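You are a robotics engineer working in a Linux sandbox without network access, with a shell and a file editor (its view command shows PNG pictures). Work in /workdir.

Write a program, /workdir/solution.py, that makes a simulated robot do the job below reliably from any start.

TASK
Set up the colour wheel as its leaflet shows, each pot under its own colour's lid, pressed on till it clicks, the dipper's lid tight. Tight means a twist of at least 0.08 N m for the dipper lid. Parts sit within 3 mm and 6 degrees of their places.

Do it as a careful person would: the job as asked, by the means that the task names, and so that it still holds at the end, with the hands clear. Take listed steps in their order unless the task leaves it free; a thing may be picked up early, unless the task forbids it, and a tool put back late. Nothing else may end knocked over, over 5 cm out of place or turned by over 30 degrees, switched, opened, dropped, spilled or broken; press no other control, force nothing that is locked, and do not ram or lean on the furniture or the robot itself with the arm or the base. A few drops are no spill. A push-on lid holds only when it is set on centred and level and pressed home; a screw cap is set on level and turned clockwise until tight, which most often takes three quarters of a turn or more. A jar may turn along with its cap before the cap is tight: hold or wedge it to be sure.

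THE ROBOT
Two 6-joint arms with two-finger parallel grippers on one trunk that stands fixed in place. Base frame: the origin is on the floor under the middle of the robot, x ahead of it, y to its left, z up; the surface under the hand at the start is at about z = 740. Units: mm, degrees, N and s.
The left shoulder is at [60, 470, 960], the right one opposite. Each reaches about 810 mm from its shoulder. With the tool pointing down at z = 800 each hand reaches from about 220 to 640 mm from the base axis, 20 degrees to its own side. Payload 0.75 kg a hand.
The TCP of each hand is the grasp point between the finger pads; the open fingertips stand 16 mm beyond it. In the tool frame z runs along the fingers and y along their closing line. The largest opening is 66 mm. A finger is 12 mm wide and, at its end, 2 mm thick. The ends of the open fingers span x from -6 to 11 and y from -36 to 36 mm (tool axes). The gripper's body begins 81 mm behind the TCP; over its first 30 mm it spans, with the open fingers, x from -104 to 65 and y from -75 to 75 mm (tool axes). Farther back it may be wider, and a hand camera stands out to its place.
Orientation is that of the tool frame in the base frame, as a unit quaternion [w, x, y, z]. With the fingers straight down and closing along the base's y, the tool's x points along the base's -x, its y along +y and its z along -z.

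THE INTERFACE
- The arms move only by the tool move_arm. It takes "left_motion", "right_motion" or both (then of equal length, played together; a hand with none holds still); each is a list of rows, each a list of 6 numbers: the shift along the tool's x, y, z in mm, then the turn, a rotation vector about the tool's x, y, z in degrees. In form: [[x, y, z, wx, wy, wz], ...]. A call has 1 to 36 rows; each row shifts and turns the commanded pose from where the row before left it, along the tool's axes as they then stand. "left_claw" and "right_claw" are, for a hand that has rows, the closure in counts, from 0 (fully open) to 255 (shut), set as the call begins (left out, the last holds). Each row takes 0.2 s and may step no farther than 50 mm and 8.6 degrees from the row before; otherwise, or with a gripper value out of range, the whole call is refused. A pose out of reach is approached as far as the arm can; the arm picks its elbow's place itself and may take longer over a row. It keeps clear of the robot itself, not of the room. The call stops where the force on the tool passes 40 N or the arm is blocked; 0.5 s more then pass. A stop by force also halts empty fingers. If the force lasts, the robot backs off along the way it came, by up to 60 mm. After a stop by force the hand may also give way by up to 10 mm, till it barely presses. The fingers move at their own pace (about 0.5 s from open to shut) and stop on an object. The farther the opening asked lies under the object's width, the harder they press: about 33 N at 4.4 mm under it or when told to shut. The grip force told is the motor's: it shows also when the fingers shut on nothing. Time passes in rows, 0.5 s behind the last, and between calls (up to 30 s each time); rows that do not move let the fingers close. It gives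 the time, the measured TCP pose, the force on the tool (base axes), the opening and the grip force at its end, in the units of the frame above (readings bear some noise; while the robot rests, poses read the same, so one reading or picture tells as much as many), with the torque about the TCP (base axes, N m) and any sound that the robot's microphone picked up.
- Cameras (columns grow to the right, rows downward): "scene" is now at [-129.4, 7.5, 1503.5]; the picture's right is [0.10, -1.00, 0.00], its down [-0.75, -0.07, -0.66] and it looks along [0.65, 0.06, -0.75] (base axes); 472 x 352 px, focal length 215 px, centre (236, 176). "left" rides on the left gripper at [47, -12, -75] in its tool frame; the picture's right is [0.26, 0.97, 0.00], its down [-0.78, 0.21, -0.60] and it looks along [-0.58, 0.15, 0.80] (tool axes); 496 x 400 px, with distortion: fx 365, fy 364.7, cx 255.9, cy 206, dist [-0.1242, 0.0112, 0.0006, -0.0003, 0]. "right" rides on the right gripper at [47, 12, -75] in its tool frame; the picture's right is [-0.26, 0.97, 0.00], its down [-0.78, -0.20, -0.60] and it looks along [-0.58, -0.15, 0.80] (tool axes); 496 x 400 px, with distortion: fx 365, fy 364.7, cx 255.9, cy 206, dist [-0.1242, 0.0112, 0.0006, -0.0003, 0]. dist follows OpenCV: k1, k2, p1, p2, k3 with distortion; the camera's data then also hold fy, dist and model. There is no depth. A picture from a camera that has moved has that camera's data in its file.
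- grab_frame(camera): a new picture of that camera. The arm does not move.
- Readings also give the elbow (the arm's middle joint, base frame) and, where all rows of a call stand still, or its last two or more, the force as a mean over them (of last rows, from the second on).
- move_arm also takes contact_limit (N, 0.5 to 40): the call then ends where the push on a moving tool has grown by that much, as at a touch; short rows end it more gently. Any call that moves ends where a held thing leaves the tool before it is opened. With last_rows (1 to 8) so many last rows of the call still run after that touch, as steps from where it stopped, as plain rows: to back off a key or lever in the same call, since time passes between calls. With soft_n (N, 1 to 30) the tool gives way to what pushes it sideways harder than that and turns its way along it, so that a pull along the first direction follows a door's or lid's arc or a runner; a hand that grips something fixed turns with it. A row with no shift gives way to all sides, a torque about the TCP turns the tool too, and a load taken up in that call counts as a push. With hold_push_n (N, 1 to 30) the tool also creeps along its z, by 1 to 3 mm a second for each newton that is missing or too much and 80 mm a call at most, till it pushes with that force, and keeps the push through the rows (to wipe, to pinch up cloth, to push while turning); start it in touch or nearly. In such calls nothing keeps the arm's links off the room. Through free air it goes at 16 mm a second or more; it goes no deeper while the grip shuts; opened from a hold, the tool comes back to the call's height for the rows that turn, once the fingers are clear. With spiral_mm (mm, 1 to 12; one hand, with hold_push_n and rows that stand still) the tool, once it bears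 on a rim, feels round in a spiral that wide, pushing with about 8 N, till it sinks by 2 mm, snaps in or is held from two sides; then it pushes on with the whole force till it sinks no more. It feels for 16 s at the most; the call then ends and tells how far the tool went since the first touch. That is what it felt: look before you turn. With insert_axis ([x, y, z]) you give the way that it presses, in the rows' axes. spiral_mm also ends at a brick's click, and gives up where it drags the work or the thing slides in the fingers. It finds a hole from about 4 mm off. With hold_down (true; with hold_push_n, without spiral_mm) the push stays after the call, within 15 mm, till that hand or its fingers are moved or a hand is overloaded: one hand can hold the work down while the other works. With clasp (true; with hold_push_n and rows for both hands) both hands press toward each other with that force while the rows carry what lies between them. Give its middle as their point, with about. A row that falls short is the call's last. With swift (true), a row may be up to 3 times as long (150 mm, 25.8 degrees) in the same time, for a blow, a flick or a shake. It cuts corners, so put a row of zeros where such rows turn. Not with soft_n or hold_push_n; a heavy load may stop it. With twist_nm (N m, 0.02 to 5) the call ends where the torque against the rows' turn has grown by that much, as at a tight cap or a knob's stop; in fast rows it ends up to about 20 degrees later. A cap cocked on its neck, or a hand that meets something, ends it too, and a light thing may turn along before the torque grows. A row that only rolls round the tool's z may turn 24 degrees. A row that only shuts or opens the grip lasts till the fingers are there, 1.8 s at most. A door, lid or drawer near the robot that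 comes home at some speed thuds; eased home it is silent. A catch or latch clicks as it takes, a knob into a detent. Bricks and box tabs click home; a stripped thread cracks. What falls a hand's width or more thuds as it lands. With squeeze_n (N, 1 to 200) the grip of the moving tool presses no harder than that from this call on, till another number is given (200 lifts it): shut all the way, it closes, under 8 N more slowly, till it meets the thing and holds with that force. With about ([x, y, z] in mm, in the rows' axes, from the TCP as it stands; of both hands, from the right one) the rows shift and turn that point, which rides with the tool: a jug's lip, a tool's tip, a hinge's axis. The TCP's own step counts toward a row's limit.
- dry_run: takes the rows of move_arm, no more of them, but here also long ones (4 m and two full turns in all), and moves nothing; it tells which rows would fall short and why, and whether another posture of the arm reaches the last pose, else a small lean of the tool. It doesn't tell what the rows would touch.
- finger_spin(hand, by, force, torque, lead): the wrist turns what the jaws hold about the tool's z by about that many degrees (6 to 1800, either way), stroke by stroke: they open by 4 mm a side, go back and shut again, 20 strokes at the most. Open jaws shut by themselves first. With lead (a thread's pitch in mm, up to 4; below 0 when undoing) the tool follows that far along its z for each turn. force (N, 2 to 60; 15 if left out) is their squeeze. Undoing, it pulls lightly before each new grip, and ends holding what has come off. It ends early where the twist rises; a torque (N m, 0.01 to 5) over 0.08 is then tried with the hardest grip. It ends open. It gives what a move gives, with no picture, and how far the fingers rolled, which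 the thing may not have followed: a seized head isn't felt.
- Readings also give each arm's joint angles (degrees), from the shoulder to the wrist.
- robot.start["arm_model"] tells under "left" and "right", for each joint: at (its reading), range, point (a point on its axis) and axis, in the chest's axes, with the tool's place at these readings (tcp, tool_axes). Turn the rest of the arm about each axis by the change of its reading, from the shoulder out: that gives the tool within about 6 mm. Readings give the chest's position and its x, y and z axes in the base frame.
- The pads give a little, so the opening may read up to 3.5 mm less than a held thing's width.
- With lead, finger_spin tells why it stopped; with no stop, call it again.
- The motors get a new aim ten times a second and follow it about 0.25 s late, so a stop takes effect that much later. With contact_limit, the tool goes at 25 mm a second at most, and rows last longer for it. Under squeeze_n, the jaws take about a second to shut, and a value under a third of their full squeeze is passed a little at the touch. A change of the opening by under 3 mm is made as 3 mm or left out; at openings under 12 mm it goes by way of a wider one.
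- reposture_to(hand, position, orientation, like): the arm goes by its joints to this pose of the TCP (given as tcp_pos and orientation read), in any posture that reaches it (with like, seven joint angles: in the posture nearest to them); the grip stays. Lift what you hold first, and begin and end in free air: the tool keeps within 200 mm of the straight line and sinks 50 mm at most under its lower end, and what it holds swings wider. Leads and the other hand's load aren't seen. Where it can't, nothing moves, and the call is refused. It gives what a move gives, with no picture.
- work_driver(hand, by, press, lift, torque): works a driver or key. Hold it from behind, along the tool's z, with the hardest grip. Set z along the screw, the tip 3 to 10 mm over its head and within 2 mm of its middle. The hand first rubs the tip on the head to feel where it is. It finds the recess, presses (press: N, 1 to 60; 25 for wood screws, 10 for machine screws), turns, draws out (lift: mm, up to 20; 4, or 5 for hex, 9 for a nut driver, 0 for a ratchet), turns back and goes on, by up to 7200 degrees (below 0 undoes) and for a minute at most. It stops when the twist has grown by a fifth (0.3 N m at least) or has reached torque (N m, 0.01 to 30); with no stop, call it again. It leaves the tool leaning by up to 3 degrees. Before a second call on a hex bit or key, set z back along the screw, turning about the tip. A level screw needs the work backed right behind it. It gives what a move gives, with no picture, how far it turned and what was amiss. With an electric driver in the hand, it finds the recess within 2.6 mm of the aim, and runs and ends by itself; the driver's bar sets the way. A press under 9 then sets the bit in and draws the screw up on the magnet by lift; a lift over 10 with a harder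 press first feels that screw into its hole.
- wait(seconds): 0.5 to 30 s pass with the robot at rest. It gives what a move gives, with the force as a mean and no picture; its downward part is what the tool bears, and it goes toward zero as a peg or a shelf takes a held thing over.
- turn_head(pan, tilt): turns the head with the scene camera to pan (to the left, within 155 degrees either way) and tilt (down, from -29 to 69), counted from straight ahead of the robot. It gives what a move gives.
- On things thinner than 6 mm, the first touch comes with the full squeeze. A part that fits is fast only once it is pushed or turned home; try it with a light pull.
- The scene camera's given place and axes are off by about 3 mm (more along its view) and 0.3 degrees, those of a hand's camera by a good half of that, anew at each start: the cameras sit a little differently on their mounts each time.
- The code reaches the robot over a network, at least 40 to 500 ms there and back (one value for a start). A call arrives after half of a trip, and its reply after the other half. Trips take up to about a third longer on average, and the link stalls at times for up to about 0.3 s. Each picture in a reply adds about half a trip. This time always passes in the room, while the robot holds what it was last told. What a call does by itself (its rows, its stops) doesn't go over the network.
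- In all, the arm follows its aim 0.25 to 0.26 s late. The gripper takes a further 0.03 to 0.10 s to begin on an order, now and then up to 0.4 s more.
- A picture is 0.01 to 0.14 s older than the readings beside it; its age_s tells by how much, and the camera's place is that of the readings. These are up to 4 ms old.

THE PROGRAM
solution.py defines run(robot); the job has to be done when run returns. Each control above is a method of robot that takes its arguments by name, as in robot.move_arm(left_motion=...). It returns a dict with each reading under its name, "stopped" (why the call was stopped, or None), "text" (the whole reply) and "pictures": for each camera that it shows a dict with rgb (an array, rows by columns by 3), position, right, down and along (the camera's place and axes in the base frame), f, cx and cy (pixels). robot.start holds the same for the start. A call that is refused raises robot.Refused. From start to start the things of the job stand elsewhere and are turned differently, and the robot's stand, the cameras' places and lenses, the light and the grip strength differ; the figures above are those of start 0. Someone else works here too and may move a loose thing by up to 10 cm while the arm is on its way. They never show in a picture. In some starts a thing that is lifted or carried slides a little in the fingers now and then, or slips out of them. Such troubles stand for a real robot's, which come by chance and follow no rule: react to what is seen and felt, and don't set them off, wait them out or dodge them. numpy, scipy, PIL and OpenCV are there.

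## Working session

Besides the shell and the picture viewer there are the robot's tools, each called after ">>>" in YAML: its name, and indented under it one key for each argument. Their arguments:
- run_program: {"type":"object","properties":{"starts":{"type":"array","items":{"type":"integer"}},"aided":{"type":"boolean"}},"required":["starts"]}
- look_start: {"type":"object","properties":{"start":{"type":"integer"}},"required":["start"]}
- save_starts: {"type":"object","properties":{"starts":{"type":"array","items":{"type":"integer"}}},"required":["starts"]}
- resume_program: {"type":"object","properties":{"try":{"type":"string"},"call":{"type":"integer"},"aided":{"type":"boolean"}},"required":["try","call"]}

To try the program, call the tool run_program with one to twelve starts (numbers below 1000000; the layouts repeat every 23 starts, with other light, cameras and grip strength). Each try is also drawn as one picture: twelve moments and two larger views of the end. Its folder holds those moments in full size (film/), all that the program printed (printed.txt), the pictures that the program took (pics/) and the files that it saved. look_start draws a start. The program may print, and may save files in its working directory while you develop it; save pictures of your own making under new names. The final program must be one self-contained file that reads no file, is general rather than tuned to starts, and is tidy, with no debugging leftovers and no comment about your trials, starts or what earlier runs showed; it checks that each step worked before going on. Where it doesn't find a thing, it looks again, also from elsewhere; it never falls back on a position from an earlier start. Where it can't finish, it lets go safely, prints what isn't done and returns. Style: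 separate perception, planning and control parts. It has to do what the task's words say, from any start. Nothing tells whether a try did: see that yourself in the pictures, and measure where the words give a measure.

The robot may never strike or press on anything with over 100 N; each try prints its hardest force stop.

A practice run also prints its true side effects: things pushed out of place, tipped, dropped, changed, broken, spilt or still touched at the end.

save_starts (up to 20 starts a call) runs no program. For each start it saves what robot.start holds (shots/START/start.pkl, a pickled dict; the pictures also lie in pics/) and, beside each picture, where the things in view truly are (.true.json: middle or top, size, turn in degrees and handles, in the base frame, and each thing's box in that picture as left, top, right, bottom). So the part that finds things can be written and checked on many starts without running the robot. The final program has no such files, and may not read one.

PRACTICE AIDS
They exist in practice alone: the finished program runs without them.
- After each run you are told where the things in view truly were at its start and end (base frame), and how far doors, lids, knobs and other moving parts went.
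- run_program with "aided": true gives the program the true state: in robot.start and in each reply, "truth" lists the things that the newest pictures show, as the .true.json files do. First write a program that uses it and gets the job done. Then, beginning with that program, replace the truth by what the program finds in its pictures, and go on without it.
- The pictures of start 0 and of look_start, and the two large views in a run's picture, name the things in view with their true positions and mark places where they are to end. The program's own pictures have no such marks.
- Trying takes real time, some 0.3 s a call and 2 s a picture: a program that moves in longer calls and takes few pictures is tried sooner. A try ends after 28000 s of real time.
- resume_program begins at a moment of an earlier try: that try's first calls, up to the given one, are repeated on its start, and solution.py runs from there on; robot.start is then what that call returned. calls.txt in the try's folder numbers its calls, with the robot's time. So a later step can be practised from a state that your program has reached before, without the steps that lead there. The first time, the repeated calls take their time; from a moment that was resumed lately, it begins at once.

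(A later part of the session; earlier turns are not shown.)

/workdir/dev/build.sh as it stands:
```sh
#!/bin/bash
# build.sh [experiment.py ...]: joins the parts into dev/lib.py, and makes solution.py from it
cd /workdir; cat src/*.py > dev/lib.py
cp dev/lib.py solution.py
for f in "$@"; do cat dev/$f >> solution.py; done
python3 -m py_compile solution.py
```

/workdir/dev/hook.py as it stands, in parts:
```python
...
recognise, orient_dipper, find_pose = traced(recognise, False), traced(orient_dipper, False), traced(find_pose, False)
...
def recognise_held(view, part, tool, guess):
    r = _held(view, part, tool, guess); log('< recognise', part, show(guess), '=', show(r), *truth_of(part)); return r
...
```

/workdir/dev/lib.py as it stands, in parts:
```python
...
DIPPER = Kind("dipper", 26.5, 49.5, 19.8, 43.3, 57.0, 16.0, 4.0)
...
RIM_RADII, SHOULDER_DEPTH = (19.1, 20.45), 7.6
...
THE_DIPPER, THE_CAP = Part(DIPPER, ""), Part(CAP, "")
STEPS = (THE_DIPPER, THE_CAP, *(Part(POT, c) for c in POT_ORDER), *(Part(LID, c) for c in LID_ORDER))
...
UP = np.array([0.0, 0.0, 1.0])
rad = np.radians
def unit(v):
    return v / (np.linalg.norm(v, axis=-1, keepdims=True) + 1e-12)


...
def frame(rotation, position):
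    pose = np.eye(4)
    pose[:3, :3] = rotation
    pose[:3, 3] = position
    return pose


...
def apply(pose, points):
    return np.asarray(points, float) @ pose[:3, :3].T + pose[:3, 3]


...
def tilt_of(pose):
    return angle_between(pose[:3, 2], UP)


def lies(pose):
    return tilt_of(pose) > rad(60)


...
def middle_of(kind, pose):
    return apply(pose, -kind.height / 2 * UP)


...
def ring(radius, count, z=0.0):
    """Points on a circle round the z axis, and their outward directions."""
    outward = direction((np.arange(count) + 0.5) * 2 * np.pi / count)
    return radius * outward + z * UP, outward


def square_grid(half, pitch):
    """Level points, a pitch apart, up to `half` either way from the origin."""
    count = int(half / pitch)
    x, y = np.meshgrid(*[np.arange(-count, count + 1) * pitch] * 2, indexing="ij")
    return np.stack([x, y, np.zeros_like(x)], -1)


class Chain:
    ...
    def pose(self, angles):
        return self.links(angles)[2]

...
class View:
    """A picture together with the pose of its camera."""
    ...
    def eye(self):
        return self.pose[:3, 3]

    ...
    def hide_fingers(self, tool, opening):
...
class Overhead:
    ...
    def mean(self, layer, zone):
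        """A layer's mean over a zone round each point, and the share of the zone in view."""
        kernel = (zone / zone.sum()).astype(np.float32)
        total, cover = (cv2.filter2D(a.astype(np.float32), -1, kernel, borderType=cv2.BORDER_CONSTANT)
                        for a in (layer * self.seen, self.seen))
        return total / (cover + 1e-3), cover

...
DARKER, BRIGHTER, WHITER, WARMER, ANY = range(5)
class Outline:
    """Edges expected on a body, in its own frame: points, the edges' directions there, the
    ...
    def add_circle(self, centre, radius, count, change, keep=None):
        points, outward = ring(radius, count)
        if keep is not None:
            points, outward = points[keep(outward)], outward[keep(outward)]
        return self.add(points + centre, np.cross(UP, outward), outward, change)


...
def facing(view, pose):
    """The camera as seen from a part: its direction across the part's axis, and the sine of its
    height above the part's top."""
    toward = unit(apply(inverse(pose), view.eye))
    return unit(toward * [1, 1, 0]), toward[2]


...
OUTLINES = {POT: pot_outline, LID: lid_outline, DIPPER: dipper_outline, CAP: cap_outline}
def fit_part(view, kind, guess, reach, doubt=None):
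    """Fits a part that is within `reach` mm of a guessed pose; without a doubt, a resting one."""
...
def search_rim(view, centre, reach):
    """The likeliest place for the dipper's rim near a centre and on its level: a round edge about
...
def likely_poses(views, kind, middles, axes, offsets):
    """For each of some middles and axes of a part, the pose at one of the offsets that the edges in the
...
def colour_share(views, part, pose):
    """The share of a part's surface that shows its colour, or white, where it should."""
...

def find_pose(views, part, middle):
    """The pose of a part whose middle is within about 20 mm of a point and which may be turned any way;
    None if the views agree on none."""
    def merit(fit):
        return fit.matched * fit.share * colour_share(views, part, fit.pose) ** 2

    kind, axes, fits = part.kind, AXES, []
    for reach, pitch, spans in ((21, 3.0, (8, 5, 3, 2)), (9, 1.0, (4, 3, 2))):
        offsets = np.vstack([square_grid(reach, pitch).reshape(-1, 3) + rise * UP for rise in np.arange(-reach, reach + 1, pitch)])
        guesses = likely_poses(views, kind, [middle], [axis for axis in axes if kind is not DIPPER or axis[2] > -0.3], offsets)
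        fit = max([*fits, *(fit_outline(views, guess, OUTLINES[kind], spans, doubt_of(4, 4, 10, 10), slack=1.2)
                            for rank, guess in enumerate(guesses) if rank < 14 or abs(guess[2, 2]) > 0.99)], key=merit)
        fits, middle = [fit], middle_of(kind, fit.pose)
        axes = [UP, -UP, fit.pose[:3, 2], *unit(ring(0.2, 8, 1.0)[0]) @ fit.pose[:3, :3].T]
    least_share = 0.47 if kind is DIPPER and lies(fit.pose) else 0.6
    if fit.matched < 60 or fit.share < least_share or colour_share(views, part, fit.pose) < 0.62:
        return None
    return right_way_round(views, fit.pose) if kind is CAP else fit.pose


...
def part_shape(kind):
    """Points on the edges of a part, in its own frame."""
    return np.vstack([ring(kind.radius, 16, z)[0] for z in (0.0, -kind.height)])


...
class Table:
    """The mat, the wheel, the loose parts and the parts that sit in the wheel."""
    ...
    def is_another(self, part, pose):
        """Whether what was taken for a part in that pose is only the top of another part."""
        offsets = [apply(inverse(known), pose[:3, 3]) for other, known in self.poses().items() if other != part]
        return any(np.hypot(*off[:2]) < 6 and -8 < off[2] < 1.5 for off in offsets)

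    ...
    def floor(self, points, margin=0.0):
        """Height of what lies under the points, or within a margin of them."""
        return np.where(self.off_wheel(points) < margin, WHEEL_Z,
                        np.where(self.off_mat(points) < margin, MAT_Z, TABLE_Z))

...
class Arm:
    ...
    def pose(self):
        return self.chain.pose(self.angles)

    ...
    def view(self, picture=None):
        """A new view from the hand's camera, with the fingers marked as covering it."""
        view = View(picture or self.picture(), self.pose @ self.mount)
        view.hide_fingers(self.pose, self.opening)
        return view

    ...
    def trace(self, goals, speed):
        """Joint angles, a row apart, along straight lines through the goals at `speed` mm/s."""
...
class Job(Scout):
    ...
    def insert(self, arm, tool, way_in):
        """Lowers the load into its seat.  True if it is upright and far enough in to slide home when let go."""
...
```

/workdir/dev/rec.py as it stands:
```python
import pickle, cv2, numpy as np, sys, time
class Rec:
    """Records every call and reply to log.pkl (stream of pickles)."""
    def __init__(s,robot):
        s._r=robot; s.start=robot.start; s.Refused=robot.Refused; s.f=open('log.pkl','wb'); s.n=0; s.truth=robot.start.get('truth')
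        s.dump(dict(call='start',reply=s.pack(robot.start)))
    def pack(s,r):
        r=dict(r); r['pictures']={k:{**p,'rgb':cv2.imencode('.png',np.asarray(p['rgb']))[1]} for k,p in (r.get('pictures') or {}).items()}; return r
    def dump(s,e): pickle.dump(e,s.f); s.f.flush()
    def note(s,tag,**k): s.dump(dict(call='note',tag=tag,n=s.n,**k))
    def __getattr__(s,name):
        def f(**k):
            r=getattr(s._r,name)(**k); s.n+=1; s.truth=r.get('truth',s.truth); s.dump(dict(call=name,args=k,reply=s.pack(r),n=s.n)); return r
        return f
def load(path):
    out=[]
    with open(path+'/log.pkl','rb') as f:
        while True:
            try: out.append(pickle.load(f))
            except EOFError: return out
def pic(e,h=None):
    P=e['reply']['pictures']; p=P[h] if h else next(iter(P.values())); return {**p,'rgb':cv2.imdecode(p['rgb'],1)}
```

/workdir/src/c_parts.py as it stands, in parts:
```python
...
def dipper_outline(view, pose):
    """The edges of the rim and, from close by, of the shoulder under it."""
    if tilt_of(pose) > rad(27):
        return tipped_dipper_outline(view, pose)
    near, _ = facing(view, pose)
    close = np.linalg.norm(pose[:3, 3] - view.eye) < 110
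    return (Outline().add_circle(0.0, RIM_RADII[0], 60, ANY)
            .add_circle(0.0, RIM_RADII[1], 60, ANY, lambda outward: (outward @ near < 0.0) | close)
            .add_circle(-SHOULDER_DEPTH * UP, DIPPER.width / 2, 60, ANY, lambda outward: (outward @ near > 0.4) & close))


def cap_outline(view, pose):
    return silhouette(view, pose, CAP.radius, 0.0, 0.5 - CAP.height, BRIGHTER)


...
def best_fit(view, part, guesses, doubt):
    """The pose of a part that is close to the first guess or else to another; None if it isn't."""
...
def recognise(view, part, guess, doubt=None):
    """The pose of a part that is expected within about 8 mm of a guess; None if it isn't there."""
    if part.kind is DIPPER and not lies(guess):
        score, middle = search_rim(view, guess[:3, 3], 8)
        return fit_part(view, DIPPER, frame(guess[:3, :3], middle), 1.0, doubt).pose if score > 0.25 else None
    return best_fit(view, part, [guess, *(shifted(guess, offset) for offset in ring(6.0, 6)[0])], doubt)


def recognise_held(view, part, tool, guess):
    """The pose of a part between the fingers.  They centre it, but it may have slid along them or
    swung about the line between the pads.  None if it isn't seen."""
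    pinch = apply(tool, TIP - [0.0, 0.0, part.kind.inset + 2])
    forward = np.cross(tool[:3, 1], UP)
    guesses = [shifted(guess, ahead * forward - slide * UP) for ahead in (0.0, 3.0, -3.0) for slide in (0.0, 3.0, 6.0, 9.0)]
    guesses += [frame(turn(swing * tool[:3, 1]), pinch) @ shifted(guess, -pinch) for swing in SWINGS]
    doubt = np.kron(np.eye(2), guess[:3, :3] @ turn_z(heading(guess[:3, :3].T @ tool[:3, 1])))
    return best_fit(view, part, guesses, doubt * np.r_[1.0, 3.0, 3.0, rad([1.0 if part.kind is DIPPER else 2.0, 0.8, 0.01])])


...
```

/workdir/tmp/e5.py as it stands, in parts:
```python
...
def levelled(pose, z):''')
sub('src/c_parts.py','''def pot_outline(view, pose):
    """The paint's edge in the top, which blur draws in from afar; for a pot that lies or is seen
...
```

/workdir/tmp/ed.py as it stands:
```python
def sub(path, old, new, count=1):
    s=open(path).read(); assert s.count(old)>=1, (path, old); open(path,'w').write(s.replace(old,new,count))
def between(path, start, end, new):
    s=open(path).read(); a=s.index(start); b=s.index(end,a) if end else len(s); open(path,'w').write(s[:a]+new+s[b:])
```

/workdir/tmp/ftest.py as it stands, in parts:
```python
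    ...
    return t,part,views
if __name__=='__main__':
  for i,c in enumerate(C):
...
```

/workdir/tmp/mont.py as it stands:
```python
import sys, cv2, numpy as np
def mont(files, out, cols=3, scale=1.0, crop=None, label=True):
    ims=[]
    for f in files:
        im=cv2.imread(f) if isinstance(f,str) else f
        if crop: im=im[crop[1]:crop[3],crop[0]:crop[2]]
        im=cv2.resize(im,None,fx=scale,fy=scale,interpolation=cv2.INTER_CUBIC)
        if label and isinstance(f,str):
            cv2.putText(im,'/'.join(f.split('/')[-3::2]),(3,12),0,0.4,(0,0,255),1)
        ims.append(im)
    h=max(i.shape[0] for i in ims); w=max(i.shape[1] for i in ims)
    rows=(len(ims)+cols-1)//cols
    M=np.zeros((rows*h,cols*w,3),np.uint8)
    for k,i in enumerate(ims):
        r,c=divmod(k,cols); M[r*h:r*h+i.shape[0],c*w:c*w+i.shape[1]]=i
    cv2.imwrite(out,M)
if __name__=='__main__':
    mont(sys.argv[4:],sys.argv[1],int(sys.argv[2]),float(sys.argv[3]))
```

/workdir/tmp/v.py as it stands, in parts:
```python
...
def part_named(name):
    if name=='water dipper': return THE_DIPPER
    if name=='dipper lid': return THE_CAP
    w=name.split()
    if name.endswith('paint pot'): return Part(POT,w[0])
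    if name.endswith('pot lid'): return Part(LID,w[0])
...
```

View /workdir/tmp/a.png

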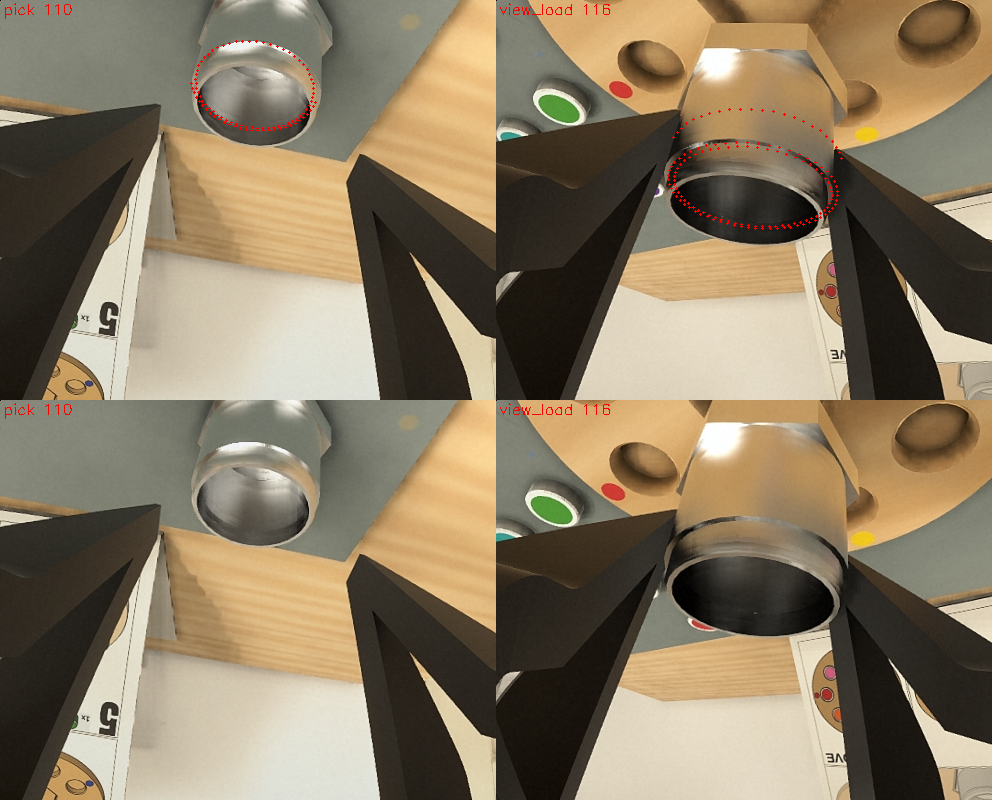

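```bash
cd /workdir && cat > tmp/dset.py <<'E'
from v import *
import re,glob,pickle
cases=[]
for f in sorted(glob.glob('runs/0[23]*/trace.txt')):
    run=f[5:-10]; txt=open(f).read(); L=load('runs/'+run)
    R={e['n']:(p,e) for p,e in zip(L,L[1:]) if e['call']=='note' and e['tag'] in ('pick','view_load','look_down','inspect') and p['call']=='grab_frame'}
    for m in re.finditer(r'(\d+)\s+< recognise dipper \[(.*?)\]<([\d.]+)@(-?\d+) (?:\[.*?\] )?= (?:\[(.*?)\]<([\d.]+))?',txt):
        n=int(m[1])
        if n not in R or float(m[3])>8: continue
        p,e=R[n]; T=[t for t in p['reply'].get('truth') or [] if t['name']=='water dipper']
        if any(c['run']==run and c['n']==n for c in cases): continue
        p=dict(p); p['reply']={'pictures':p['reply']['pictures']} 
        cases.append(dict(run=run,n=n,tag=e['tag'],guess=np.array(m[2].split(),float),old=np.array(m[5].split(),float) if m[5] else None,shot=(p,e),T=T))
    del L,R
pickle.dump(cases,open('tmp/dset.pkl','wb')); print(len(cases))
E
python3 tmp/dset.py; cat > tmp/dtest.py <<'E'
from v import *
import pickle,lib
C=pickle.load(open('tmp/dset.pkl','rb')); rng=np.random.default_rng(0)
def outl(view,pose):
    near,_=facing(view,pose)
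    return (Outline().add_circle(0.0, RIM_RADII[0], 60, ANY).add_circle(0.0, RIM_RADII[1], 60, ANY)
            .add_circle(-SHOULDER_DEPTH * UP, DIPPER.width / 2, 60, ANY, lambda outward: (outward @ near > 0.2)))
bad=[0,0]; N=0
for c in C:
    if c['tag']=='view_load': continue
    p,e=c['shot']; v=View(pic(p),e['camera']); v.hide_fingers(e['tool'],e['opening'])
    res=[]
    for sh in ring(4.0,4)[0]:
        g=frame(np.eye(3),c['guess']+sh)
        s,a=search_rim(v,g[:3,3],8)
        lib.OUTLINES[DIPPER]=outl
        b=likely_poses([v],DIPPER,[middle_of(DIPPER,g)],[UP],square_grid(8,0.5).reshape(-1,3))[0][:3,3]
        lib.OUTLINES[DIPPER]=dipper_outline
        s2,b=search_rim(v,b,1.3)
        res.append((s,a,s2,b))
    A=np.array([r[1] for r in res]); B=np.array([r[3] for r in res]); N+=1
    sp=np.ptp(A,axis=0).max(),np.ptp(B,axis=0).max()
    if max(sp)>2 or np.abs(A-B).max()>2: print(c['run'],c['n'],c['tag'],'d%.0f'%np.linalg.norm(v.eye-c['guess']),'spread %.1f %.1f'%sp,'old',np.round([r[0] for r in res],2),np.round(np.linalg.norm(A-c['guess'],axis=1)),'new',np.round([r[2] for r in res],2),np.round(np.linalg.norm(B-c['guess'],axis=1)))
print(N)
E
python3 tmp/dtest.py
```

```text
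411
025_start11 100 look_down d288 spread 8.7 16.9 old [0.   0.   0.01 0.01] [1. 1. 9. 9.] new [0.   0.   0.01 0.01] [ 9. 12.  9.  9.]
025_start11 102 look_down d275 spread 3.3 0.3 old [0. 0. 0. 0.] [9. 9. 6. 6.] new [0. 0. 0. 0.] [6. 6. 6. 6.]
032_start28 92 pick d129 spread 7.5 0.3 old [0.48 0.48 0.49 0.48] [1. 9. 9. 1.] new [0.48 0.48 0.48 0.48] [1. 1. 1. 1.]
032_start28 140 inspect d136 spread 6.9 6.2 old [0.32 0.18 0.18 0.34] [12.  4.  4. 12.] new [0.35 0.18 0.18 0.35] [12.  4.  4. 12.]
033_start40 216 inspect d136 spread 7.5 7.6 old [0.49 0.44 0.45 0.49] [11.  4.  3. 11.] new [0.49 0.44 0.44 0.47] [11.  3.  3. 10.]
033_start42 110 pick d129 spread 8.7 0.4 old [0.51 0.52 0.53 0.52] [1. 8. 8. 1.] new [0.51 0.52 0.51 0.52] [1. 1. 1. 1.]
033_start42 151 inspect d136 spread 19.5 20.0 old [0.1  0.12 0.11 0.27] [12. 10. 10. 14.] new [0.07 0.12 0.12 0.27] [ 7. 10. 10. 14.]
034_start23 133 look_down d275 spread 2.7 1.5 old [0.45 0.69 0.69 0.44] [5. 8. 8. 5.] new [0.6  0.69 0.68 0.59] [6. 8. 7. 6.]
034_start28 92 pick d129 spread 7.2 0.3 old [0.49 0.49 0.49 0.49] [0. 8. 0. 0.] new [0.49 0.49 0.49 0.49] [0. 0. 0. 0.]
034_start28 134 look_down d276 spread 2.7 0.9 old [0.45 0.64 0.64 0.45] [5. 8. 8. 5.] new [0.6  0.64 0.64 0.6 ] [6. 7. 7. 6.]
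034_start34 142 look_down d274 spread 11.7 9.6 old [0.22 0.2  0.25 0.25] [8. 3. 8. 8.] new [0.2  0.19 0.19 0.2 ] [7. 5. 3. 6.]
034_start34 144 look_down d242 spread 12.3 10.1 old [0.25 0.24 0.25 0.26] [9. 4. 9. 9.] new [0.25 0.24 0.23 0.23] [9. 4. 2. 2.]
034_start34 146 look_down d289 spread 3.3 16.2 old [0.16 0.19 0.19 0.15] [5. 8. 8. 5.] new [0.1  0.18 0.18 0.1 ] [10.  7.  7. 10.]
034_start34 150 look_down d272 spread 5.7 11.2 old [0.18 0.18 0.3  0.29] [ 5.  5. 11. 11.] new [0.19 0.19 0.29 0.3 ] [13.  6. 10. 11.]
034_start34 152 look_down d225 spread 7.8 6.9 old [0.22 0.22 0.24 0.24] [6. 5. 9. 9.] new [0.22 0.22 0.2  0.22] [6. 5. 8. 5.]
034_start34 154 look_down d254 spread 0.3 13.2 old [0.17 0.17 0.17 0.17] [5. 5. 5. 4.] new [0.15 0.15 0.15 0.15] [10.  4.  4. 10.]
034_start34 156 look_down d266 spread 10.8 3.1 old [0.17 0.17 0.23 0.24] [9. 4. 9. 9.] new [0.16 0.17 0.17 0.17] [4. 4. 7. 4.]
034_start34 160 look_down d288 spread 15.9 5.1 old [0.2  0.17 0.17 0.2 ] [ 9.  8.  8. 10.] new [0.19 0.17 0.17 0.2 ] [11.  8.  8. 11.]
034_start34 164 look_down d194 spread 9.3 8.5 old [0.27 0.21 0.26 0.28] [11.  5.  8. 12.] new [0.28 0.25 0.26 0.26] [12.  7.  8.  8.]
034_start34 198 look_down d292 spread 11.7 10.1 old [0.28 0.28 0.25 0.25] [8. 8. 6. 7.] new [0.28 0.28 0.22 0.28] [8. 8. 6. 8.]
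034_start34 234 look_down d252 spread 0.3 10.9 old [0.24 0.24 0.24 0.24] [1. 1. 1. 1.] new [0.24 0.24 0.23 0.24] [ 1.  1. 10.  1.]
034_start34 236 look_down d304 spread 21.3 1.4 old [0.17 0.17 0.17 0.17] [12. 11. 11. 12.] new [0.13 0.14 0.14 0.13] [6. 5. 5. 6.]
034_start34 282 look_down d302 spread 5.7 5.3 old [0.21 0.17 0.17 0.2 ] [10.  3.  3.  9.] new [0.2  0.16 0.16 0.17] [10.  4.  5.  4.]
034_start34 284 look_down d320 spread 10.8 0.3 old [0.25 0.25 0.27 0.25] [ 1.  1. 12.  1.] new [0.25 0.25 0.25 0.25] [1. 1. 1. 1.]
034_start34 358 look_down d287 spread 11.7 0.3 old [0.23 0.23 0.25 0.23] [ 1.  1. 12.  1.] new [0.23 0.23 0.23 0.23] [1. 1. 1. 1.]
034_start34 360 look_down d252 spread 11.1 11.4 old [0.24 0.28 0.28 0.24] [ 2. 11. 11.  2.] new [0.25 0.29 0.23 0.25] [ 2. 11.  8.  2.]
034_start34 362 look_down d304 spread 21.3 23.0 old [0.16 0.2  0.2  0.16] [12. 11. 11. 11.] new [0.16 0.21 0.21 0.16] [12. 12. 12. 12.]
034_start34 476 look_down d290 spread 0.3 10.4 old [0.23 0.23 0.23 0.23] [2. 2. 2. 2.] new [0.23 0.23 0.21 0.23] [ 2.  2. 12.  2.]
034_start34 508 look_down d252 spread 10.8 0.5 old [0.26 0.26 0.29 0.26] [ 1.  1. 13.  1.] new [0.26 0.26 0.26 0.26] [1. 1. 1. 1.]
034_start34 546 look_down d303 spread 19.5 4.9 old [0.17 0.13 0.13 0.17] [10. 11. 11. 10.] new [0.16 0.11 0.11 0.17] [10.  4.  4. 10.]
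035_start23 106 look_down d248 spread 19.5 15.5 old [0.01 0.01 0.   0.01] [ 7. 14. 10.  7.] new [0.01 0.   0.   0.01] [ 7. 11. 11.  7.]
035_start23 128 look_down d282 spread 18.3 18.8 old [0.   0.01 0.   0.  ] [11. 15. 11.  7.] new [0.   0.01 0.   0.  ] [11. 15. 11.  7.]
035_start34 110 pick d129 spread 9.3 0.4 old [0.51 0.54 0.55 0.52] [2. 8. 8. 2.] new [0.51 0.51 0.51 0.51] [1. 1. 1. 1.]
035_start34 129 inspect d132 spread 12.3 2.0 old [0.37 0.36 0.29 0.36] [9. 9. 7. 8.] new [0.35 0.27 0.33 0.36] [7. 6. 7. 8.]
277
```

```bash
cd /workdir && cat > tmp/dtest2.py <<'E'
from v import *
import pickle,lib
C=pickle.load(open('tmp/dset.pkl','rb')); rng=np.random.default_rng(0)
def outl(view,pose):
    near,_=facing(view,pose); d=np.linalg.norm(pose[:3, 3] - view.eye)
    return (Outline().add_circle(0.0, RIM_RADII[0], 60, ANY).add_circle(0.0, RIM_RADII[1], 60, ANY,lambda outward: (outward @ near < 0.0) | (d<150))
            .add_circle(-SHOULDER_DEPTH * UP, DIPPER.width / 2, 60, ANY, lambda outward: (outward @ near > 0.4)&(d<150)))
D=[]
for c in C:
    if c['tag'] not in('pick','inspect'): continue
    p,e=c['shot']; v=View(pic(p),e['camera']); v.hide_fingers(e['tool'],e['opening'])
    lib.OUTLINES[DIPPER]=outl; B=[]
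    for sh in ring(4.0,4)[0]:
        g=frame(np.eye(3),c['guess']+sh)
        b=likely_poses([v],DIPPER,[middle_of(DIPPER,g)],[UP],square_grid(8,0.5).reshape(-1,3))[0][:3,3]
        s2,b=search_rim(v,b,1.3); B.append(b)
    g=frame(np.eye(3),B[0]); fn=fit_part(v,DIPPER,g,1.0)
    lib.OUTLINES[DIPPER]=dipper_outline; fo=fit_part(v,DIPPER,g,1.0)
    away=unit((g[:3,3]-v.eye)*[1,1,0])
    D.append((np.ptp(B,axis=0).max(),fo.share,fn.share,(fn.pose[:3,3]-fo.pose[:3,3])@away,(fo.pose[:3,3]-c['guess'])@away,(fn.pose[:3,3]-c['guess'])@away))
    if D[-1][0]>2 or abs(D[-1][3])>0.8: print(c['run'],c['n'],c['tag'],np.array(D[-1]))
print(len(D),np.median(D,0),np.percentile(D,10,0),np.percentile(D,90,0))
E
python3 tmp/dtest2.py
```

```text
032_start28 140 inspect [ 6.16  0.32  0.25 -0.07 11.54 11.47]
033_start40 216 inspect [ 7.56  0.53  0.52 -0.16 10.69 10.53]
033_start42 151 inspect [19.96  0.31  0.31  0.15 -5.91 -5.76]
140 [ 0.44  0.81  0.69  0.08 -0.34 -0.37] [ 0.34  0.56  0.53 -0.17 -1.07 -1.  ] [0.6  0.92 0.78 0.15 0.93 0.89]
```

```bash
cd /workdir && python3 - <<'E'
import sys; sys.path.insert(0,'tmp')
from ed import *
between('src/c_parts.py','''    close = np.linalg.norm(pose[:3, 3] - view.eye) < 110''','def cap_outline','''    distance = np.linalg.norm(pose[:3, 3] - view.eye)
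    return (Outline().add_circle(0.0, RIM_RADII[0], 60, ANY)
            .add_circle(0.0, RIM_RADII[1], 60, ANY, lambda outward: (outward @ near < 0.0) | (distance < 110))
            .add_circle(-SHOULDER_DEPTH * UP, DIPPER.width / 2, 60, ANY, lambda outward: (outward @ near > 0.3) & (distance < 160)))


''')
between('src/c_parts.py','''    if part.kind is DIPPER and not lies(guess):''','''    return best_fit(view, part, [guess''','''    if part.kind is DIPPER and tilt_of(guess) < rad(12):
        [likely] = likely_poses([view], DIPPER, [middle_of(DIPPER, guess)], [guess[:3, 2]], square_grid(8, 0.5).reshape(-1, 3))
        score, middle = search_rim(view, likely[:3, 3], 1.3)
        return fit_part(view, DIPPER, frame(guess[:3, :3], middle), 1.0, doubt).pose if score > 0.25 else None
''')
sub('src/c_parts.py','for ahead in (0.0, 3.0, -3.0) for slide','for ahead in (0.0, 3.0, -3.0, 6.0, -6.0) for slide')
E
dev/build.sh hook.py; cat > tmp/dtest3.py <<'E'
from v import *
import pickle
C=pickle.load(open('tmp/dset.pkl','rb')); n=0
for c in C:
    p,e=c['shot']; v=View(pic(p),e['camera']); v.hide_fingers(e['tool'],e['opening'])
    if c['run'][:3] in('034','035') and c['run'][-2:]=='34' and c['n']>125: continue
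    if c['tag']=='view_load':
        R=[recognise_held(v,THE_DIPPER,e['tool'],frame(np.eye(3),c['guess']))]
    else: R=[recognise(v,THE_DIPPER,frame(np.eye(3),c['guess']+sh)) for sh in ring(3.0,4)[0]]
    d=[-1 if (r is None)!=(c['old'] is None) else 0 if r is None else np.linalg.norm(r[:3,3]-c['old']) for r in R]; n+=1
    if max(d)>1.5 or min(d)<0: print(c['run'],c['n'],c['tag'],np.round(d,1),c['guess'],c['old'],None if R[0] is None else R[0][:3,3])
print(n)
E
python3 tmp/dtest3.py
```

```text
029_start0 125 view_load [-1] [507.5  60.1 806. ] [507.6  59.3 805.9] None
029_start11 140 view_load [-1] [516.8 -34.5 805.3] [516.7 -35.3 805.3] None
029_start18 129 inspect [2.7 2.1 2.7 2.4] [511.8 -39.5 805.9] [509.4 -38.3 807.6] [511.27 -39.11 805.88]
029_start2 127 view_load [-1] [508.3  59.7 806.3] [508.4  58.8 806.3] None
032_start23 205 view_load [-1] [507.8  59.7 805.8] [507.7  58.9 805.8] None
032_start25 131 view_load [-1] [507.6  59.9 806.2] [507.6  58.9 806.2] None
032_start28 92 pick [7.5 7.5 7.5 7.7] [528.5 303.8 801.4] [520.5 307.5 801.4] [527.56 304.85 801.26]
032_start28 116 pick [7.6 7.7 7.6 7.6] [526.  304.2 801.3] [518.7 307.1 801.3] [525.83 304.58 801.27]
032_start28 140 inspect [ 2.1 -1.  -1.   2.1] [517.8   7.3 805.9] [525.3  -0.2 806. ] [527.37   0.18 805.85]
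033_start27 100 view_load [2.3] [510.1 -34.9 851. ] [510.2 -34.8 850.5] [511.36 -36.39 849.25]
033_start31 208 view_load [-1] [508.4 -92.3 806.2] [508.7 -92.2 806.1] None
033_start32 108 inspect [2.3 2.  1.9 2. ] [521.2 -35.4 806.1] [518.9 -33.7 807.7] [520.56 -34.22 806.21]
033_start35 98 view_load [1.5] [360.7 -28.7 835.8] [360.9 -29.5 835.7] [361.13 -30.42 834.53]
033_start38 108 inspect [1.3 1.3 1.3 1.7] [518.8   8.9 805.8] [519.    8.7 804.8] [518.22   9.2  805.74]
033_start38 120 view_load [-1] [518.3   8.8 806.6] None [518.32   8.09 806.65]
033_start40 202 view_load [-1] [515.7 -39.6 852.7] None [519.35 -38.22 855.04]
033_start40 216 inspect [5.1 0.5 0.5 5.2] [514.3 -40.  806.2] [521.2 -37.4 806.7] [525.27 -40.48 806.23]
033_start40 246 view_load [2.6] [515.1 -39.3 849.4] [517.3 -38.3 848.8] [515.15 -39.42 849.69]
033_start42 110 pick [8.7 8.7 8.7 8.7] [623.2 288.1 801.4] [615.8 291.2 801.5] [623.74 287.65 801.68]
033_start42 118 view_load [-1] [522.1 -21.6 847.2] None [525.73 -25.28 848.49]
033_start42 151 inspect [ 0  0  0 -1] [526.  -25.2 806.3] None None
033_start44 139 view_load [-1] [520.7  42.1 806.1] [520.7  41.4 806.1] None
033_start57 117 view_load [2.8] [516.1 -29.9 848.8] [517.3 -31.9 849.4] [515.78 -29.71 850.33]
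033_start57 130 inspect [3.1 2.9 2.9 3.1] [516.8 -35.1 806.3] [514.2 -33.8 808.4] [516.22 -34.86 806.34]
034_start23 212 view_load [-1] [508.2  60.4 805.1] None [509.25  59.03 804.4 ]
034_start23 290 view_load [-1] [507.9  60.2 805.4] [509.1  58.9 805.4] None
034_start23 375 view_load [-1] [509.5  58.8 805.4] None [509.58  58.73 804.96]
034_start24 156 inspect [2.5 2.3 2.5 2.5] [508.5   9.1 806.1] [506.2  10.3 807.9] [507.86   9.54 806.13]
034_start24 212 view_load [-1] [508.5   9.8 805.6] [508.2   9.6 805.6] None
034_start25 161 view_load [-1] [506.3  59.7 806.1] [507.1  59.5 806. ] None
034_start25 399 view_load [-1] [507.1  59.4 805.7] [506.9  59.6 805.7] None
034_start26 132 view_load [5.] [513.3 -36.9 848.8] [515.4 -34.2 845.6] [514.55 -34.92 850.49]
034_start26 210 look_down [0.4 0.1 1.5 1.6] [503.  -47.9 818.5] [504.6 -42.7 818.5] [504.28 -42.86 818.5 ]
034_start26 452 view_load [-1] [508.9 -42.1 805.2] [509.5 -41.2 805.2] None
034_start26 557 view_load [-1] [509.4 -41.3 805.4] [509.3 -41.1 805.4] None
034_start26 728 view_load [-1] [509.  -40.9 805.4] None [509.52 -41.14 805.43]
034_start28 134 look_down [0.6 1.5 2.4 2.4] [517.7  10.3 818.5] [510.7  12.4 818.5] [511.33  12.32 818.47]
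035_start23 256 view_load [-1] [508.4  60.9 804.9] [508.9  59.5 804.9] None
035_start24 174 view_load [-1] [508.1   9.  806.7] [507.2   8.8 806.5] None
035_start25 181 view_load [-1] [506.9  60.4 806. ] [507.2  59.8 806.1] None
035_start34 110 pick [10.1 10.3 10.  10. ] [637.5 298.9 801.8] [629.2 296.5 801.8] [639.13 298.55 801.82]
374
```

```bash
cd /workdir && cat > tmp/dtest4.py <<'E'
from v import *
import pickle,lib
C=pickle.load(open('tmp/dset.pkl','rb')); F=[]
_f=lib.fit_part
def f(*a,**k): r=_f(*a,**k); F.append(r); return r
lib.fit_part=f; out=[]
for c in C:
    p,e=c['shot']
    if c['tag']!='view_load' or abs(e['opening']-43.3)>1.5 or c['n']>300 and c['run'][:3] in('034','035'): continue
    v=View(pic(p),e['camera']); v.hide_fingers(e['tool'],e['opening']); F.clear()
    r=recognise_held(v,THE_DIPPER,e['tool'],frame(np.eye(3),c['guess']))
    fw=unit(np.cross(e['tool'][:3,1],UP)); rel=lambda q:np.round([(q[:3,3]-c['guess'])@fw,q[2,3]-c['guess'][2],np.degrees(tilt_of(q))],1)
    b=max(F,key=lambda x:x.matched)
    if len(F)>1: print(c['run'][1:],c['n'],'first m%d s%.2f'%(F[0].matched,F[0].share),rel(F[0].pose),'best m%d s%.2f'%(b.matched,b.share),rel(b.pose),'*'*int(b.matched>1.08*F[0].matched))
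    else: out.append(rel(F[0].pose))
print(len(out),np.mean(out,0),np.std(out,0))
E
python3 tmp/dtest4.py
```

```text
29_start0 100 first m91 s0.78 [-0.6  0.3  0.4] best m91 s0.78 [-0.6  0.3  0.4] 
29_start11 104 first m42 s0.37 [-1.4  1.7  0.3] best m85 s0.72 [1.9 1.3 0.9] *
29_start18 115 first m56 s0.48 [0.4 0.4 0.4] best m98 s0.82 [ 2.6 -0.1  0.3] *
29_start2 98 first m91 s0.77 [0.2 0.4 0.2] best m91 s0.77 [0.2 0.4 0.2] 
29_start20 115 first m91 s0.80 [-0.4  1.1  0.3] best m92 s0.79 [-0.1 -0.2  4.2] 
29_start6 131 first m89 s0.77 [-0.2 -1.1  0.2] best m89 s0.77 [-0.2 -1.1  0.2] 
29_start7 98 first m89 s0.77 [ 0.5 -0.5  0.6] best m89 s0.77 [ 0.5 -0.5  0.6] 
29_start8 100 first m83 s0.73 [-0.9  2.   0. ] best m83 s0.73 [-0.9  2.   0. ] 
29_start8 126 first m74 s0.63 [ 1.5 -0.3  0.8] best m89 s0.74 [ 3.5 -0.8  0.5] *
31_start19 68 first m75 s0.65 [0.3 1.2 0.1] best m79 s0.70 [1.1 1.5 4.9] 
31_start19 126 first m94 s0.79 [ 0.6 -0.4  0.2] best m94 s0.79 [ 0.6 -0.4  0.2] 
32_start25 98 first m86 s0.75 [-0.3  0.2  0.3] best m86 s0.75 [-0.3  0.2  0.3] 
32_start28 124 first m40 s0.35 [ 0.5 -0.5  0.2] best m65 s0.52 [5.3 1.2 0.7] *
32_start28 204 first m85 s0.73 [0.2 1.  0.4] best m85 s0.73 [0.2 1.  0.4] 
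33_start27 100 first m93 s0.76 [ 2.  -1.7  0.2] best m93 s0.76 [ 2.  -1.7  0.2] 
33_start31 136 first m80 s0.69 [0.1 0.7 0.3] best m81 s0.69 [ 1.6 -0.9  0.8] 
33_start31 181 first m23 s0.19 [-0.1 -0.   0.1] best m86 s0.72 [ 1.2 -5.6  0.3] *
33_start35 98 first m84 s0.71 [0.5 0.1 0.5] best m91 s0.76 [ 1.8 -1.3  0.6] *
33_start37 100 first m81 s0.68 [ 1.  -1.9  1. ] best m83 s0.72 [-1.2 -0.8  0.5] 
33_start40 202 first m25 s0.21 [-0.  -0.2  0.1] best m97 s0.79 [3.9 2.3 0.5] *
33_start40 246 first m87 s0.72 [-0.   0.3  0.7] best m92 s0.74 [ 2.9 -1.   0.3] 
33_start42 118 first m32 s0.27 [ 0.6 -0.7  0.2] best m73 s0.55 [5.1 1.3 1. ] *
33_start42 134 first m33 s0.28 [-0.8 -0.2  0.2] best m52 s0.40 [ 5.3 -5.2  0.3] *
33_start42 138 first m37 s0.32 [-1.   0.4  0.3] best m60 s0.47 [ 5.3 -5.1  0.4] *
33_start42 184 first m93 s0.79 [ 0.  -0.1  0.1] best m93 s0.79 [ 0.  -0.1  0.1] 
33_start43 129 first m92 s0.79 [ 0.6 -0.5  0.2] best m92 s0.79 [ 0.6 -0.5  0.2] 
33_start44 114 first m93 s0.78 [ 0.3 -0.6  0.7] best m93 s0.78 [ 0.3 -0.6  0.7] 
33_start57 117 first m79 s0.67 [-0.4  1.5  0.5] best m85 s0.70 [1.6 0.9 0.5] 
34_start24 146 first m89 s0.74 [ 1.9 -1.1  0.4] best m94 s0.76 [ 4.3 -2.1  0.8] 
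34_start25 98 first m90 s0.76 [ 0.4 -0.5  0.4] best m90 s0.76 [ 0.4 -0.5  0.4] 
34_start26 132 first m40 s0.34 [0.8 0.4 0.3] best m77 s0.66 [2.3 1.7 0.4] *
34_start28 148 first m72 s0.61 [-0.4  0.5  0.3] best m98 s0.84 [-1.3  0.4  5. ] *
34_start34 116 first m42 s0.37 [-1.   1.6  0.5] best m87 s0.74 [1.3 1.7 0.9] *
35_start25 144 first m86 s0.77 [ 0.2 -0.2  0.6] best m86 s0.77 [ 0.2 -0.2  0.6] 
35_start34 116 first m42 s0.35 [ 1.7 -1.6  0.4] best m49 s0.40 [ 3.5 -3.1  0.3] *
29 [ 0.32 -0.24  0.38] [0.8  0.82 0.19]
```

```bash
cd /workdir && awk '$1>=256 && $1<=300' runs/035_start24/trace.txt | grep -v "recognise\|wheel" | cut -c1-150 | head -14; echo; awk '$1>=342 && $1<=385' runs/035_start25/trace.txt | grep -v "recognise\|wheel" | cut -c1-150 | head -14;  echo; awk '$1>=1463 && $1<=2100' runs/035_start24/trace.txt | grep -v "recognise\|wheel" | cut -c1-150 | awk 'NR<8 || /\[.*\], /' | head -24
```

```text
 256     note DROP pink pot [374.2  25.2 831.6] ([376.0, 92.0, 755.0], 90, -175.0)
 256     SLIP
 256   < carry = None
 256   > carry pink pot
 264    < find_pose pink pot [386.  -45.6 757. ] = None ([376.0, 92.0, 755.0], 90, -175.0)
 266    traces 4 ([376.0, 92.0, 755.0], 90, -175.0)
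 272    < find_pose pink pot [ 466.5 -152.7  767. ] = [ 469.3 -156.   762.4]<20.8@-162 ([376.0, 92.0, 755.0], 90, -175.0)
 280    < find_pose pink pot [364.5  90.4 755. ] = None ([376.0, 92.0, 755.0], 90, -175.0)
 288    < find_pose pink pot [373.9  93.7 755. ] = None ([376.0, 92.0, 755.0], 90, -175.0)
 296    < find_pose pink pot [382.2  94.7 755. ] = None ([376.0, 92.0, 755.0], 90, -175.0)
 298    traces 2 ([376.0, 92.0, 755.0], 90, -175.0)

 342     note DROP pink pot [449.   10.  842.7] ([464.0, 108.0, 780.0], 80, -88.0)
 342     SLIP
 342   < carry = None
 342   > carry pink pot
 348    < find_pose pink pot [458.5  13.5 786. ] = None ([464.0, 109.0, 780.0], 82, -84.0)
 356    < find_pose pink pot [459.2  10.5 774.1] = None ([464.0, 109.0, 780.0], 82, -84.0)
 358    traces 2 ([464.0, 109.0, 780.0], 82, -84.0)
 364    < find_pose pink pot [459.4 108.7 784. ] = None ([464.0, 109.0, 780.0], 82, -84.0)
 372    < find_pose pink pot [320.9 -41.1 755. ] = [318.5 -43.3 751.7]<12.7@-138 ([464.0, 109.0, 780.0], 82, -84.0)
 372    < locate pink pot = None
 372    plan pink pot [318.5 -43.3 751.7]<12.7@-138 Move(27.6 L lean 55 goal [551.2 380.9 786. ]<0.0@0)
 377    < pick L pink pot [-14.3  -2.5   2. ]<125.0@10 = False
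 377   < carry = None
 377   > carry pink pot

1463     note DROP purple lid [422.   -2.1 837.5] ([162.0, -116.0, 745.0], 0, 58.0)
1463     SLIP
1463   < carry = None
1463   > carry purple lid
1471    < find_pose purple lid [445.2   8.2 774. ] = [440.6   7.6 789.1]<6.5@-60 ([162.0, -116.0, 745.0], 0, 58.0)
1477    < find_pose purple lid [440.8   8.3 791.4] = [441.2   7.8 788.6]<7.2@-19 ([162.0, -116.0, 745.0], 0, 58.0)
1479    traces 1 ([162.0, -116.0, 745.0], 0, 58.0)
1481    traces 2 ([162.0, -116.0, 745.0], 0, 58.0)
1487    < find_pose purple lid [609.4 180.7 768.5] = None ([162.0, -116.0, 745.0], 0, 58.0)
1489    traces 1 ([162.0, -116.0, 745.0], 0, 58.0)
1493    traces 1 ([162.0, -116.0, 745.0], 0, 58.0)
1495    traces 1 ([162.0, -116.0, 745.0], 0, 58.0)
1497    traces 2 ([162.0, -116.0, 745.0], 0, 58.0)
1505    < find_pose purple lid [314.4  87.3 756.5] = None ([162.0, -116.0, 745.0], 0, 58.0)
1507    traces 1 ([162.0, -116.0, 745.0], 0, 58.0)
1511    traces 1 ([162.0, -116.0, 745.0], 0, 58.0)
1515    traces 1 ([162.0, -116.0, 745.0], 0, 58.0)
1523    < find_pose purple lid [610.5 -82.5 768.5] = None ([162.0, -116.0, 745.0], 0, 58.0)
1526    traces 3 ([162.0, -116.0, 745.0], 0, 58.0)
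1534    < find_pose purple lid [425.2 104.7 768.5] = None ([162.0, -116.0, 745.0], 0, 58.0)
1542    < find_pose purple lid [ 546.8 -173.9  768.5] = None ([162.0, -116.0, 745.0], 0, 58.0)
1544    traces 2 ([162.0, -116.0, 745.0], 0, 58.0)
1552    < find_pose purple lid [538.5 224.3 768.5] = None ([162.0, -116.0, 745.0], 0, 58.0)
1556    traces 1 ([162.0, -116.0, 745.0], 0, 58.0)
```

```bash
cd /workdir && cat > tmp/gset.py <<'E'
from v import *
import re,glob,pickle
cases=[]
for f in sorted(sum([glob.glob('runs/%s*/trace.txt'%a) for a in sys.argv[1:]],[])):
    run=f[5:-10]; txt=open(f).read()
    L=load('runs/'+run); S=[e for e in L if e['call']=='note' and e['tag']=='state']; seen=[]
    R=[(p,e) for p,e in zip(L,L[1:]) if e['call']=='note' and e['tag']=='look_round' and p['call']=='grab_frame']; last=0
    for l in txt.split('\n'):
        m=re.match(r'\s*(\d+)\s+< find_pose (.*?) \[(.*?)\] = (?:None|\[(.*?)\]<([\d.]+))',l)
        if not m: continue
        n=int(m[1]); k=[i for i,p in enumerate(STEPS) if str(p)==m[2]][0]; part=STEPS[k]
        P=[(p,e) for p,e in R if max(last,n-14)<e['n']<=n][-4:]; last=n
        at=np.array(m[3].split(),float)
        T=[t for p,e in P for t in p['reply'].get('truth') or [] if part_named(t['name'])==part]
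        c,tilt=(np.array(T[0]['centre'],float),T[0]['tilt']) if T else (None,-1)
        near=c is not None and np.linalg.norm(c-at)<30
        if any(k==k2 and np.linalg.norm(at-c2)<8 for k2,c2 in seen): continue
        seen.append((k,at))
        cases.append(dict(run=run,n=n,k=k,at=at,c=c,near=near,tilt=tilt,found=m[4] is not None,shots=[({**p,'reply':{'pictures':p['reply']['pictures']}},e) for p,e in P],state=[e for e in S if e['n']<=n][-1]['state']))
    del L,R
pickle.dump(cases,open('tmp/gset.pkl','wb')); print(len(cases),sum(c['near'] for c in cases),sum(c['near'] and not c['found'] for c in cases),sum(c['found'] and not c['near'] for c in cases))
E
python3 tmp/gset.py 035; cat > tmp/gtest.py <<'E'
from v import *
import pickle,time,lib
C=pickle.load(open('tmp/gset.pkl','rb'))
src=open('dev/lib.py').read(); a=src.index('def find_pose'); b=src.index('    least_share =')
exec(src[a:b].replace('find_pose','raw_pose')+'    return fit\n',lib.__dict__)
def prep(c):
    s=c['state']; t=Table(s['mat'],s['wheel']); t.loose={STEPS[k]:v for k,v in s['loose'].items()}; t.seated={STEPS[k]:v for k,v in s['seated'].items()}
    views=[]
    for p,e in c['shots']:
        v=View(pic(p),e['camera']); v.hide_fingers(e['tool'],e['opening']); views.append(v)
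    return t,STEPS[c['k']],views
if __name__=='__main__':
  sel=[i for i,c in enumerate(C) if eval(sys.argv[2])]
  for i in sel[int(sys.argv[1])::2]:
    c=C[i]; t,part,views=prep(c)
    f=lib.raw_pose(views,part,c['at']); e=np.linalg.norm(middle_of(part.kind,f.pose)-c['c']) if c['c'] is not None else -1
    low=apply(f.pose,part_shape(part.kind))[:,2].min()-t.floor(middle_of(part.kind,f.pose))
    print(i,c['run'][-2:],c['n'],part,'T%d'%c['tilt'] if c['near'] else 'neg','e%.0f t%.0f m%d s%.2f c%.2f low%.0f'%(e,np.degrees(tilt_of(f.pose)),f.matched,f.share,colour_share(views,part,f.pose),low),'other'*t.is_another(part,f.pose))
E
cat > tmp/g.sh <<'E'
(python3 tmp/gtest.py 0 "$1" > tmp/f0.txt 2>&1 & python3 tmp/gtest.py 1 "$1" > tmp/f1.txt 2>&1; wait); cat tmp/f0.txt tmp/f1.txt | sort -n | paste - -
E
bash tmp/g.sh "c['near']!=c['found']"
```

```text
236 66 7 29
8 23 226 dipper lid neg e-1 t1 m152 s0.84 c0.99 low-1 	26 23 808 teal lid neg e-1 t37 m144 s1.00 c0.99 low-1 
30 24 166 dipper lid neg e-1 t12 m120 s0.57 c0.96 low27 	32 24 272 pink pot neg e265 t21 m101 s0.70 c0.99 low-27 other
33 24 280 pink pot T90 e2 t89 m123 s0.54 c0.96 low-1 	34 24 288 pink pot T90 e2 t88 m187 s0.56 c0.96 low-1 
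35 24 296 pink pot T90 e2 t90 m194 s0.58 c0.96 low0 	40 24 401 red pot neg e855 t7 m107 s0.74 c0.90 low-25 other
54 24 1471 purple lid neg e307 t8 m92 s0.64 c0.86 low8 other	55 24 1477 purple lid neg e307 t7 m101 s0.70 c0.84 low8 other
125 24 2245 orange lid neg e50 t6 m93 s0.65 c0.74 low11 other	126 24 2260 orange lid neg e51 t6 m108 s0.75 c0.72 low10 other
129 25 111 dipper T0 e23 t0 m63 s0.23 c1.00 low-5 	134 25 206 dipper lid neg e-1 t175 m146 s0.81 c0.99 low-2 
138 25 364 pink pot T82 e2 t74 m99 s0.55 c0.95 low-7 	139 25 372 pink pot neg e212 t11 m107 s0.74 c0.99 low-24 
140 25 385 pink pot neg e213 t11 m101 s0.70 c0.99 low-24 	155 25 1576 teal lid neg e-1 t1 m144 s1.00 c0.99 low-1 
156 25 1696 orange lid neg e3 t2 m144 s1.00 c0.99 low-1 	161 26 262 pink pot neg e694 t14 m102 s0.71 c0.99 low-24 
173 26 931 green lid neg e-1 t1 m144 s1.00 c0.99 low0 	174 26 983 teal lid neg e56 t5 m103 s0.72 c0.80 low10 other
175 26 989 teal lid neg e56 t6 m111 s0.77 c0.79 low10 other	183 26 1307 red lid neg e88 t7 m92 s0.64 c0.78 low8 other
184 26 1313 red lid neg e88 t8 m102 s0.71 c0.81 low8 other	186 26 1396 yellow lid neg e2 t0 m144 s1.00 c0.99 low-0 
189 28 145 dipper lid neg e-1 t178 m143 s0.79 c0.99 low-2 	199 28 763 purple lid neg e87 t3 m128 s0.89 c0.77 low10 other
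200 28 771 purple lid neg e87 t9 m92 s0.64 c0.91 low7 other	202 28 870 red lid neg e56 t7 m91 s0.63 c0.70 low10 other
203 28 876 red lid neg e56 t7 m98 s0.68 c0.72 low8 other	208 34 139 dipper T23 e8 t21 m178 s0.56 c1.00 low-12 
212 34 169 dipper neg e9 t23 m269 s0.79 c1.00 low-13 	214 34 187 dipper neg e8 t24 m218 s0.74 c1.00 low-14 
219 34 245 dipper neg e11 t15 m177 s0.55 c1.00 low-14 	220 34 277 dipper T23 e9 t20 m236 s0.58 c1.00 low-10 
```

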